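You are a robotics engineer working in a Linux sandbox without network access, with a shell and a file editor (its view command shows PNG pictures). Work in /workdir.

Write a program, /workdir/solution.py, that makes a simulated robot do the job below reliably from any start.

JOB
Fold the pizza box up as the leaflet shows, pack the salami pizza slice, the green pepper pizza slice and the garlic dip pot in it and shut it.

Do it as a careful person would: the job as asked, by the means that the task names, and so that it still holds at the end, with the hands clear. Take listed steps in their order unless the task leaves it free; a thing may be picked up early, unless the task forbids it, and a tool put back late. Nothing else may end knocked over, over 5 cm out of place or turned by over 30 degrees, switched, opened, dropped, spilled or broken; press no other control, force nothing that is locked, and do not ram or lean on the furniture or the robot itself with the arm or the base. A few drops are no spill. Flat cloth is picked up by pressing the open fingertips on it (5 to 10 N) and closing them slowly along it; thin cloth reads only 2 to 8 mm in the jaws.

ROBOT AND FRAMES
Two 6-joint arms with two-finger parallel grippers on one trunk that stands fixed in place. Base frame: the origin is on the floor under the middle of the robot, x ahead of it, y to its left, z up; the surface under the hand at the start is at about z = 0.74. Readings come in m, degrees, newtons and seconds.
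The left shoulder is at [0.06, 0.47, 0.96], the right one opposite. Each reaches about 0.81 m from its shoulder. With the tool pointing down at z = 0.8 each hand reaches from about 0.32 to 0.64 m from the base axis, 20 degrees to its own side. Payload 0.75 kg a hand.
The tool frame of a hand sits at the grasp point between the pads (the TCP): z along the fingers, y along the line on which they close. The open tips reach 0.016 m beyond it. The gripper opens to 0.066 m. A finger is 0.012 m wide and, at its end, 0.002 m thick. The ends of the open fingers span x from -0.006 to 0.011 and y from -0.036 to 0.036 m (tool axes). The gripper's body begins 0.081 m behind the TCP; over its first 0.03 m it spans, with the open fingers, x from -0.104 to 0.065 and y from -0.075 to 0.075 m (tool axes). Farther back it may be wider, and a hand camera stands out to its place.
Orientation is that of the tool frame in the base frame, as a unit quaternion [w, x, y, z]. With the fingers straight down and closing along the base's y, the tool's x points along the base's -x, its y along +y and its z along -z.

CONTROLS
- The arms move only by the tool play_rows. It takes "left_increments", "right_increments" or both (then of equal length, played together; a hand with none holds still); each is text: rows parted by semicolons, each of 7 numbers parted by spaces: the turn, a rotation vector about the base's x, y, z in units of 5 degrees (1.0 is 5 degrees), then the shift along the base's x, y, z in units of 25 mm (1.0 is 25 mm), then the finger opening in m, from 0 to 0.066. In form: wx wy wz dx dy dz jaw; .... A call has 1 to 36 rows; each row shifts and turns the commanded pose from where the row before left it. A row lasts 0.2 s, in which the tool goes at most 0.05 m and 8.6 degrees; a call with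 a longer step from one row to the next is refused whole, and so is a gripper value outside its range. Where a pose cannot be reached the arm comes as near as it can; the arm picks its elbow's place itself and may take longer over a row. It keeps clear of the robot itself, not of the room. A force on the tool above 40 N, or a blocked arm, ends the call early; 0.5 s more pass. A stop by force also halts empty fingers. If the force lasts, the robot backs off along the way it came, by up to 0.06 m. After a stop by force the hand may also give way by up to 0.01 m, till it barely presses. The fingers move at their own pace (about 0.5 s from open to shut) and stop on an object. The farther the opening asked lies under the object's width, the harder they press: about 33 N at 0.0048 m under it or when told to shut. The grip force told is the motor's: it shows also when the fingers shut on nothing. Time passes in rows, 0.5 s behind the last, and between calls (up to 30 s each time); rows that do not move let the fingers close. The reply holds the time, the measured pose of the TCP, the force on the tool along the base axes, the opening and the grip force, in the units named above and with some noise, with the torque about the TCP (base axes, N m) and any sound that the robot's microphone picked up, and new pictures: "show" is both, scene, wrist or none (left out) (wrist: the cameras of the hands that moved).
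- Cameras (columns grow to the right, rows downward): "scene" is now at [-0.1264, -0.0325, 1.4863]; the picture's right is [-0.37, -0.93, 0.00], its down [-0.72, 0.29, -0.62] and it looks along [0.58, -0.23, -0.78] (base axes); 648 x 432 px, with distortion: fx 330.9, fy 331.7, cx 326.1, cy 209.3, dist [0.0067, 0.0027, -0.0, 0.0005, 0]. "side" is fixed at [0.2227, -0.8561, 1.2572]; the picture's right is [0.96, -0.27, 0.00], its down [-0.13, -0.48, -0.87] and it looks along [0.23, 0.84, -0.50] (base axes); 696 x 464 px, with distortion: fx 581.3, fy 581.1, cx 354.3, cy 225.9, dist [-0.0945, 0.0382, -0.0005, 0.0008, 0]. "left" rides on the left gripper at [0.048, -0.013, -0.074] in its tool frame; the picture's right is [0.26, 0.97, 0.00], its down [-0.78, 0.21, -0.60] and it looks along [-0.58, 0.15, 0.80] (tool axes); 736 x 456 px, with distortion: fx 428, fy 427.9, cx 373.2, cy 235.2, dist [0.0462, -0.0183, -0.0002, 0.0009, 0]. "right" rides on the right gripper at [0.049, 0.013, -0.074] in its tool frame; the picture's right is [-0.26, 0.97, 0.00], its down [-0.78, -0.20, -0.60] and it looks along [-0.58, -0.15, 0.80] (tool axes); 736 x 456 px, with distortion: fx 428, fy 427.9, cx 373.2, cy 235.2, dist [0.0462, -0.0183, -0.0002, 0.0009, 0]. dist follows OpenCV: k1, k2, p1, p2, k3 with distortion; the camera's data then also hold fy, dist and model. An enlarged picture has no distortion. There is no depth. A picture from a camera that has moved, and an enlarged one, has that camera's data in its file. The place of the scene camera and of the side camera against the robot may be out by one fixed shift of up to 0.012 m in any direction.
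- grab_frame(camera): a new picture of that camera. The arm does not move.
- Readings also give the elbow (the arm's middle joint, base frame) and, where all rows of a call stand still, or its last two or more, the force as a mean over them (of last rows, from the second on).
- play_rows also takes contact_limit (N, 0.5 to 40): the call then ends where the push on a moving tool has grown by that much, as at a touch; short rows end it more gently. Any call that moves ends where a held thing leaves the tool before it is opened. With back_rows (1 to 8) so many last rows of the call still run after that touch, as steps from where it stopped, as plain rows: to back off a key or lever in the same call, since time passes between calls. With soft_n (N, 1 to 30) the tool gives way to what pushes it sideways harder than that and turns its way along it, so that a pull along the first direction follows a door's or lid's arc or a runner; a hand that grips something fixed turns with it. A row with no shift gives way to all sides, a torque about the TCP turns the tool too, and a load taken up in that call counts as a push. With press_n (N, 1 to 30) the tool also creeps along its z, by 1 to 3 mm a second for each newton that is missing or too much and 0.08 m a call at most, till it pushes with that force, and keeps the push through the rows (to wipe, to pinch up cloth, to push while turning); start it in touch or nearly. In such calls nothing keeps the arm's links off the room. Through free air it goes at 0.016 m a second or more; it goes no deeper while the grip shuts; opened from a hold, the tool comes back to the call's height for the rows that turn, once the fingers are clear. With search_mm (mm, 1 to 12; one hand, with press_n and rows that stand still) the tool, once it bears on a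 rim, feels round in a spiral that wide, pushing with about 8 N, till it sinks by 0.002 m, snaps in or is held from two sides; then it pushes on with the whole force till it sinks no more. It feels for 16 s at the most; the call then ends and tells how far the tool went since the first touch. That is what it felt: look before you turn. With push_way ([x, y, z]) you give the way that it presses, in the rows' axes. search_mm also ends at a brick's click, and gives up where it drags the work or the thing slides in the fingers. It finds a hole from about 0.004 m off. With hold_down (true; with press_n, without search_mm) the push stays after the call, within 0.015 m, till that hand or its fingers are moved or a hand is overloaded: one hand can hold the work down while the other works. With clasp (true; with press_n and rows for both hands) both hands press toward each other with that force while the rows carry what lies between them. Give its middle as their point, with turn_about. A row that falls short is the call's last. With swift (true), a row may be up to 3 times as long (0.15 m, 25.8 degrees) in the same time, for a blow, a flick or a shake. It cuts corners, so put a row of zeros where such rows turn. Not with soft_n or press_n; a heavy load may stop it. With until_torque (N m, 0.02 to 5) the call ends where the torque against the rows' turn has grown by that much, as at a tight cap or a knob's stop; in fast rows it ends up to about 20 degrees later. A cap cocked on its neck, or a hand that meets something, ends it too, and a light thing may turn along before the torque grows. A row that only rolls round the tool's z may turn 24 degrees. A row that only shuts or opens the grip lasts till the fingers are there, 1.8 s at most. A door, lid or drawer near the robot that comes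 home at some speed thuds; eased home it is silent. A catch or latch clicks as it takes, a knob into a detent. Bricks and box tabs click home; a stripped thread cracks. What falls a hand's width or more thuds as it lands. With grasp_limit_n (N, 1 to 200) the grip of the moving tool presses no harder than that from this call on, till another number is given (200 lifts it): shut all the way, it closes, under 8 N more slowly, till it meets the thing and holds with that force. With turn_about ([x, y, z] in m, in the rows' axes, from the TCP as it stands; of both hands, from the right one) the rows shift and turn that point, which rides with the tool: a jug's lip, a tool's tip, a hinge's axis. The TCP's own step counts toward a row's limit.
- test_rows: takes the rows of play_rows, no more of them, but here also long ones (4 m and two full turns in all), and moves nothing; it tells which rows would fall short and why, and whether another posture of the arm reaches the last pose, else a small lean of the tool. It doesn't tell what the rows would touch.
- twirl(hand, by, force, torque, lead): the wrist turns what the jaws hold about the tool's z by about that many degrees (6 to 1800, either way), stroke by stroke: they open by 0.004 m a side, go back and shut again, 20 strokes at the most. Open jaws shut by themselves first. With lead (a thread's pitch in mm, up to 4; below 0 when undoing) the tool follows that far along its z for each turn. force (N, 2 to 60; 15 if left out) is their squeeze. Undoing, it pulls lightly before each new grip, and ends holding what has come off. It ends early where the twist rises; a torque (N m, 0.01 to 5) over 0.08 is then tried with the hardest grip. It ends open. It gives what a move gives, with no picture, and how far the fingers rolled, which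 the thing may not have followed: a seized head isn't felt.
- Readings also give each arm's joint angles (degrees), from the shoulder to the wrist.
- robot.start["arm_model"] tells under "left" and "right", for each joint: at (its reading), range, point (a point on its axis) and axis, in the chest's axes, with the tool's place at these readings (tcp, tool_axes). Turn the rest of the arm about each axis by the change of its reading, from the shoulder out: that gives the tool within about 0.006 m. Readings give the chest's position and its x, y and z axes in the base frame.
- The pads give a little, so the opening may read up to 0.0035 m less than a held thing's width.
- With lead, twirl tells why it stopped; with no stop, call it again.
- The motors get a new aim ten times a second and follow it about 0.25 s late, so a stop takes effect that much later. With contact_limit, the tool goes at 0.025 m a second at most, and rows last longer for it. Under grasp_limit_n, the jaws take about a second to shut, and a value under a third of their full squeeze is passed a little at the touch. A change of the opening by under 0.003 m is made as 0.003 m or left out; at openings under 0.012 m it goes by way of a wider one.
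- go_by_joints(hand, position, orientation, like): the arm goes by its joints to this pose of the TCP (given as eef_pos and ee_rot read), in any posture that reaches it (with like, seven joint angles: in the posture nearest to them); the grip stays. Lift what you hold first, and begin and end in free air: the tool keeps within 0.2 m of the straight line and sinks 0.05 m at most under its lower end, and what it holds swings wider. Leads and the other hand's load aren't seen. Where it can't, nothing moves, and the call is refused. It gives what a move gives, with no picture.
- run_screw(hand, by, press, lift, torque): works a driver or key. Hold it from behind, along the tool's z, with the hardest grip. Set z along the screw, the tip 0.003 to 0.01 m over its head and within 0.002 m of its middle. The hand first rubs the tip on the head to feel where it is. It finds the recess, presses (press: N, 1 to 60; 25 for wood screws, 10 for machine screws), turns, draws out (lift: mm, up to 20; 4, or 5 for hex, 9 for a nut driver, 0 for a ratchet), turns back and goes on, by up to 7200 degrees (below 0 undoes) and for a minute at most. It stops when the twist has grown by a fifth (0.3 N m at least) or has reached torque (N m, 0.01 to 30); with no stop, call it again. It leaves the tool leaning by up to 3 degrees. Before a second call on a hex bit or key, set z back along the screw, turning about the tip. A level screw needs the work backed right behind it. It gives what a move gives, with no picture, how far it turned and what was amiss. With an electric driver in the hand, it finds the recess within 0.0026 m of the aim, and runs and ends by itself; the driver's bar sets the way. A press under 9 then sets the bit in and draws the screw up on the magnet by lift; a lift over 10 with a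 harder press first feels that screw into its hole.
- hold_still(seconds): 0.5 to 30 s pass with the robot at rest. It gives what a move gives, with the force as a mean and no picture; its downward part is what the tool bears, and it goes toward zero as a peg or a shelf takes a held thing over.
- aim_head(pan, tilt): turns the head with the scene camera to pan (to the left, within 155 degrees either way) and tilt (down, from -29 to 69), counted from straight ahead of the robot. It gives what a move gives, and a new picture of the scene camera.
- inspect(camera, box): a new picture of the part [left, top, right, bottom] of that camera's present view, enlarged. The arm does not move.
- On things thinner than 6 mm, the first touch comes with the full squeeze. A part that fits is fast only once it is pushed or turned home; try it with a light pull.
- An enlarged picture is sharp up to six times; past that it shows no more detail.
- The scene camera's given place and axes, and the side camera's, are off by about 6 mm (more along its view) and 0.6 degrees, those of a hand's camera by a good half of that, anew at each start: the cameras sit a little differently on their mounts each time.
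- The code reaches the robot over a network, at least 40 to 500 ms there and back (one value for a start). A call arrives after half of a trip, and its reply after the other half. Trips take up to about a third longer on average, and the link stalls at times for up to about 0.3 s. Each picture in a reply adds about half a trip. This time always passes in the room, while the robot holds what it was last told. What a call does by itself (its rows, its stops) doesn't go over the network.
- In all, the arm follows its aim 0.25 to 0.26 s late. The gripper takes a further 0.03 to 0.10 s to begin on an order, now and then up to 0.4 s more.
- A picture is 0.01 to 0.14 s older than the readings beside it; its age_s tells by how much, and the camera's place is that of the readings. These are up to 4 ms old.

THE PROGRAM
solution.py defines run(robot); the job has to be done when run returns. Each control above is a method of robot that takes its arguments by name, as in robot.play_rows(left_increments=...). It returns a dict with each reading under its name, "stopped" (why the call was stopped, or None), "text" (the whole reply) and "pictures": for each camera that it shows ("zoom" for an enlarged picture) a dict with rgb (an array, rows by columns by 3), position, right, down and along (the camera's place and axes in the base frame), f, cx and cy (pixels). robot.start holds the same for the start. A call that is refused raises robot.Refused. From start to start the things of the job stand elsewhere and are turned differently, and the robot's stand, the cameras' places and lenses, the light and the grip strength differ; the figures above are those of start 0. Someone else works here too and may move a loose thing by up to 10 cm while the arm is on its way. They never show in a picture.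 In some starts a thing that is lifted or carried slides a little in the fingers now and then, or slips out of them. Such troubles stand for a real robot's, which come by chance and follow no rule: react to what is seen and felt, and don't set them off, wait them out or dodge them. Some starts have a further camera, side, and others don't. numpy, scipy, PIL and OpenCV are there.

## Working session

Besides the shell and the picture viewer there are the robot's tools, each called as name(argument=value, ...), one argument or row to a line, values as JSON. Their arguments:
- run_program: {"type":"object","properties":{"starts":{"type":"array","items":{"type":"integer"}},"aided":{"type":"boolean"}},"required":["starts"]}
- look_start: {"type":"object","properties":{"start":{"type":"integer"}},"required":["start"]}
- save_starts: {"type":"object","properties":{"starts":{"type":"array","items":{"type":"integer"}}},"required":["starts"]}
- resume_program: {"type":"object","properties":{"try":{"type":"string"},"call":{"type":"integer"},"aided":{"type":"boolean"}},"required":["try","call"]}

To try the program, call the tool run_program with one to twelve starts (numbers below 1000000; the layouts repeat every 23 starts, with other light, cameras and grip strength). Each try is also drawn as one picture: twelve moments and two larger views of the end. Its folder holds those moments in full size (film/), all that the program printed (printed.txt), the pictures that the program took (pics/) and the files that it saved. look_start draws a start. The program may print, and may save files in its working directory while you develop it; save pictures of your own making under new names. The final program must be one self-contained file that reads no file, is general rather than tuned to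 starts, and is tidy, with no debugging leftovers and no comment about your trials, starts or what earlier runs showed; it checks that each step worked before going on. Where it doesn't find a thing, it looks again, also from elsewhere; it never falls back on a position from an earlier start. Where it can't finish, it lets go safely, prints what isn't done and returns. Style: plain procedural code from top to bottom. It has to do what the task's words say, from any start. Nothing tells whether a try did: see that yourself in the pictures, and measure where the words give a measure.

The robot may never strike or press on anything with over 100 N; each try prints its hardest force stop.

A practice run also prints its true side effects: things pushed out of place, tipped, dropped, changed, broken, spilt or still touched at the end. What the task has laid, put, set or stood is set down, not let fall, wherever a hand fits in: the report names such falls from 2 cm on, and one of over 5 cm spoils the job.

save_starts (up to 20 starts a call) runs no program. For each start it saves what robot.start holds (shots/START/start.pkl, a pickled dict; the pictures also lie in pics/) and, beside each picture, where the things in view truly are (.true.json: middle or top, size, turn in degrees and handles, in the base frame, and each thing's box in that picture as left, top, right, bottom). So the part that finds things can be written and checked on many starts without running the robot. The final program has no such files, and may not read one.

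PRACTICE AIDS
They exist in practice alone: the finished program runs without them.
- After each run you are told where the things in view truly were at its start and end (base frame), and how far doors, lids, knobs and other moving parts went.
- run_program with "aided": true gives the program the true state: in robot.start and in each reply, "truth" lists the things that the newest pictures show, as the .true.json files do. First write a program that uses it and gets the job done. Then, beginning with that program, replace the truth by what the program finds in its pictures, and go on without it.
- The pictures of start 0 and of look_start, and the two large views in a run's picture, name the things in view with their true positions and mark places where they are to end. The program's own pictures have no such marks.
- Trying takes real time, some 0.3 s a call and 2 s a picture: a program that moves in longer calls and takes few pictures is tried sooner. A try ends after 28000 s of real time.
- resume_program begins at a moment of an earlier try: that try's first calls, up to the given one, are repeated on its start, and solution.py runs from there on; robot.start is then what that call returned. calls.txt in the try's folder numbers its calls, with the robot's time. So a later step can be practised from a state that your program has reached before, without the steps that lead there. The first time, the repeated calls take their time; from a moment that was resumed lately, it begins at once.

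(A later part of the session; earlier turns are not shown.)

```bash
cd /workdir; md5sum solution.py runs/054_start*/solution.py | awk '{print $1}' | sort | uniq -c; grep -n 'open(\|truth\|pickle\|imwrite\|print(' solution.py | cut -c1-150; grep -in '#.*\(start \|trial\|run \|debug\|todo\)' solution.py; cat runs/054_start*/printed.txt | sort | uniq -c; python3 - <<'E'
import glob,cv2,numpy as np
ims=[]
for d in sorted(glob.glob('/workdir/runs/054_*'),key=lambda d:int(d.split('start')[1])):
    f=sorted(glob.glob(d+'/pics/*_zoom.png'))[-1]
    im=cv2.imread(f);s=320/im.shape[1];im=cv2.resize(im,None,fx=s,fy=s,interpolation=cv2.INTER_AREA)
    c=np.zeros((220,320,3),np.uint8);h=min(220,im.shape[0]);c[:h]=im[:h];cv2.putText(c,d.split('start')[1],(5,20),0,0.7,(0,0,255),2);ims.append(c)
cv2.imwrite('m.png',np.vstack([np.hstack(ims[k:k+4]) for k in (0,4,8)]))
E
```

```text
     13 90b92059e2195c6e1dd17932ee5205cf
1531:            print("Stopped: %s. Not done: %s." % (trouble, "; ".join(words for words, _ in STEPS[done:])))
1535:                print("The hands could not be moved clear.")
1537:    print("The box is folded, packed and shut.")
     12 The box is folded, packed and shut.
```

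View /workdir/m.png

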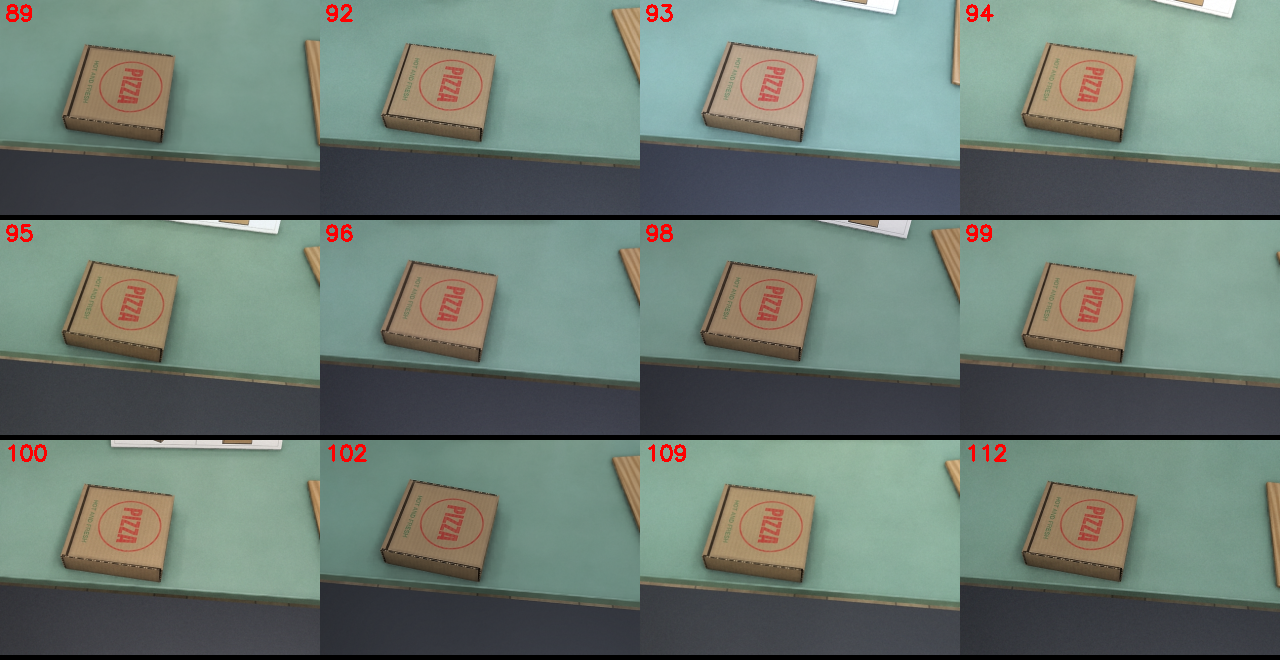

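View /workdir/runs/054_start112/film.png

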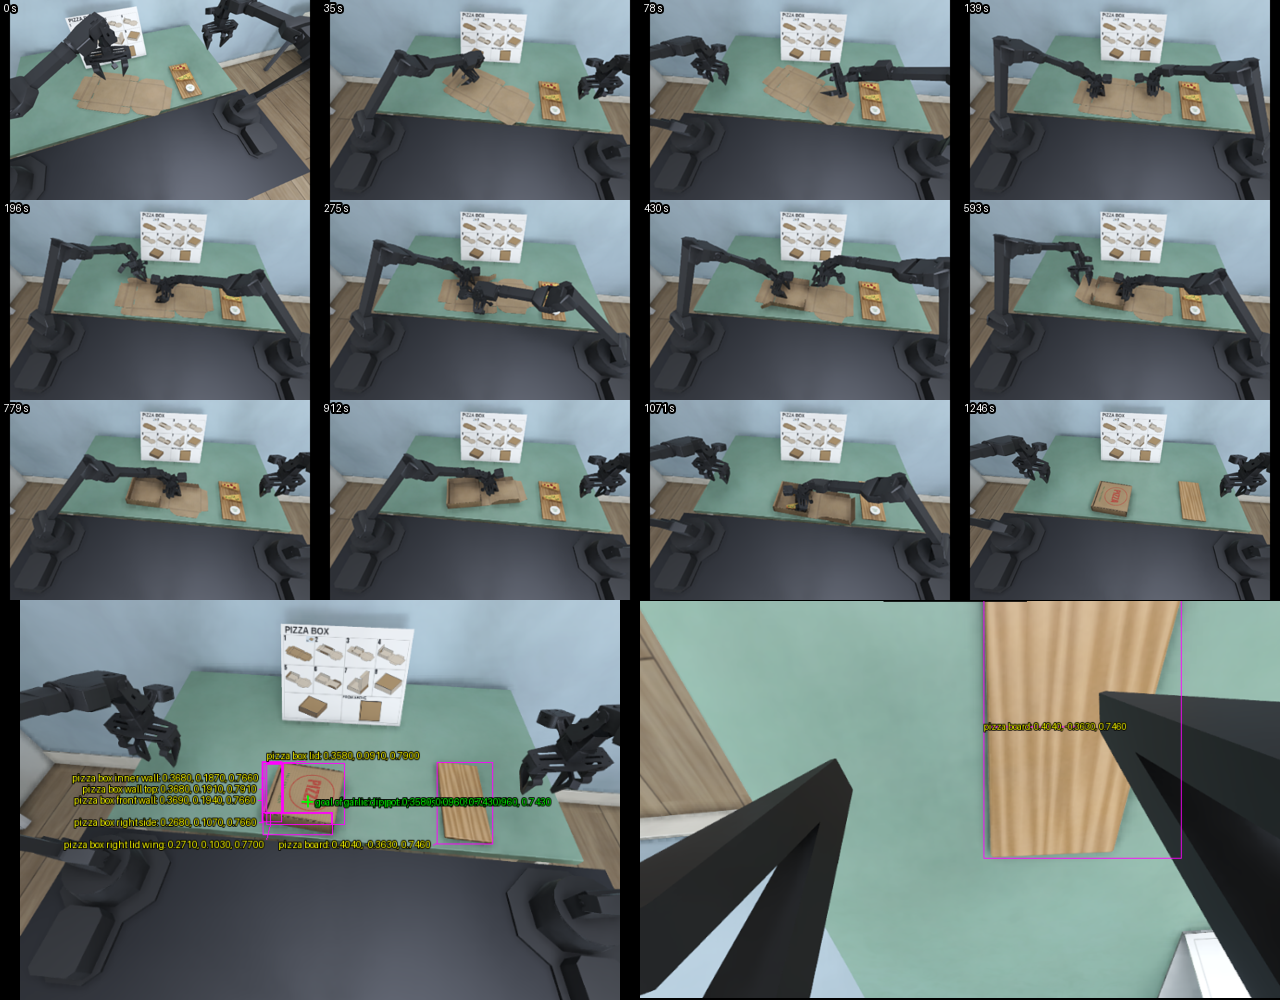

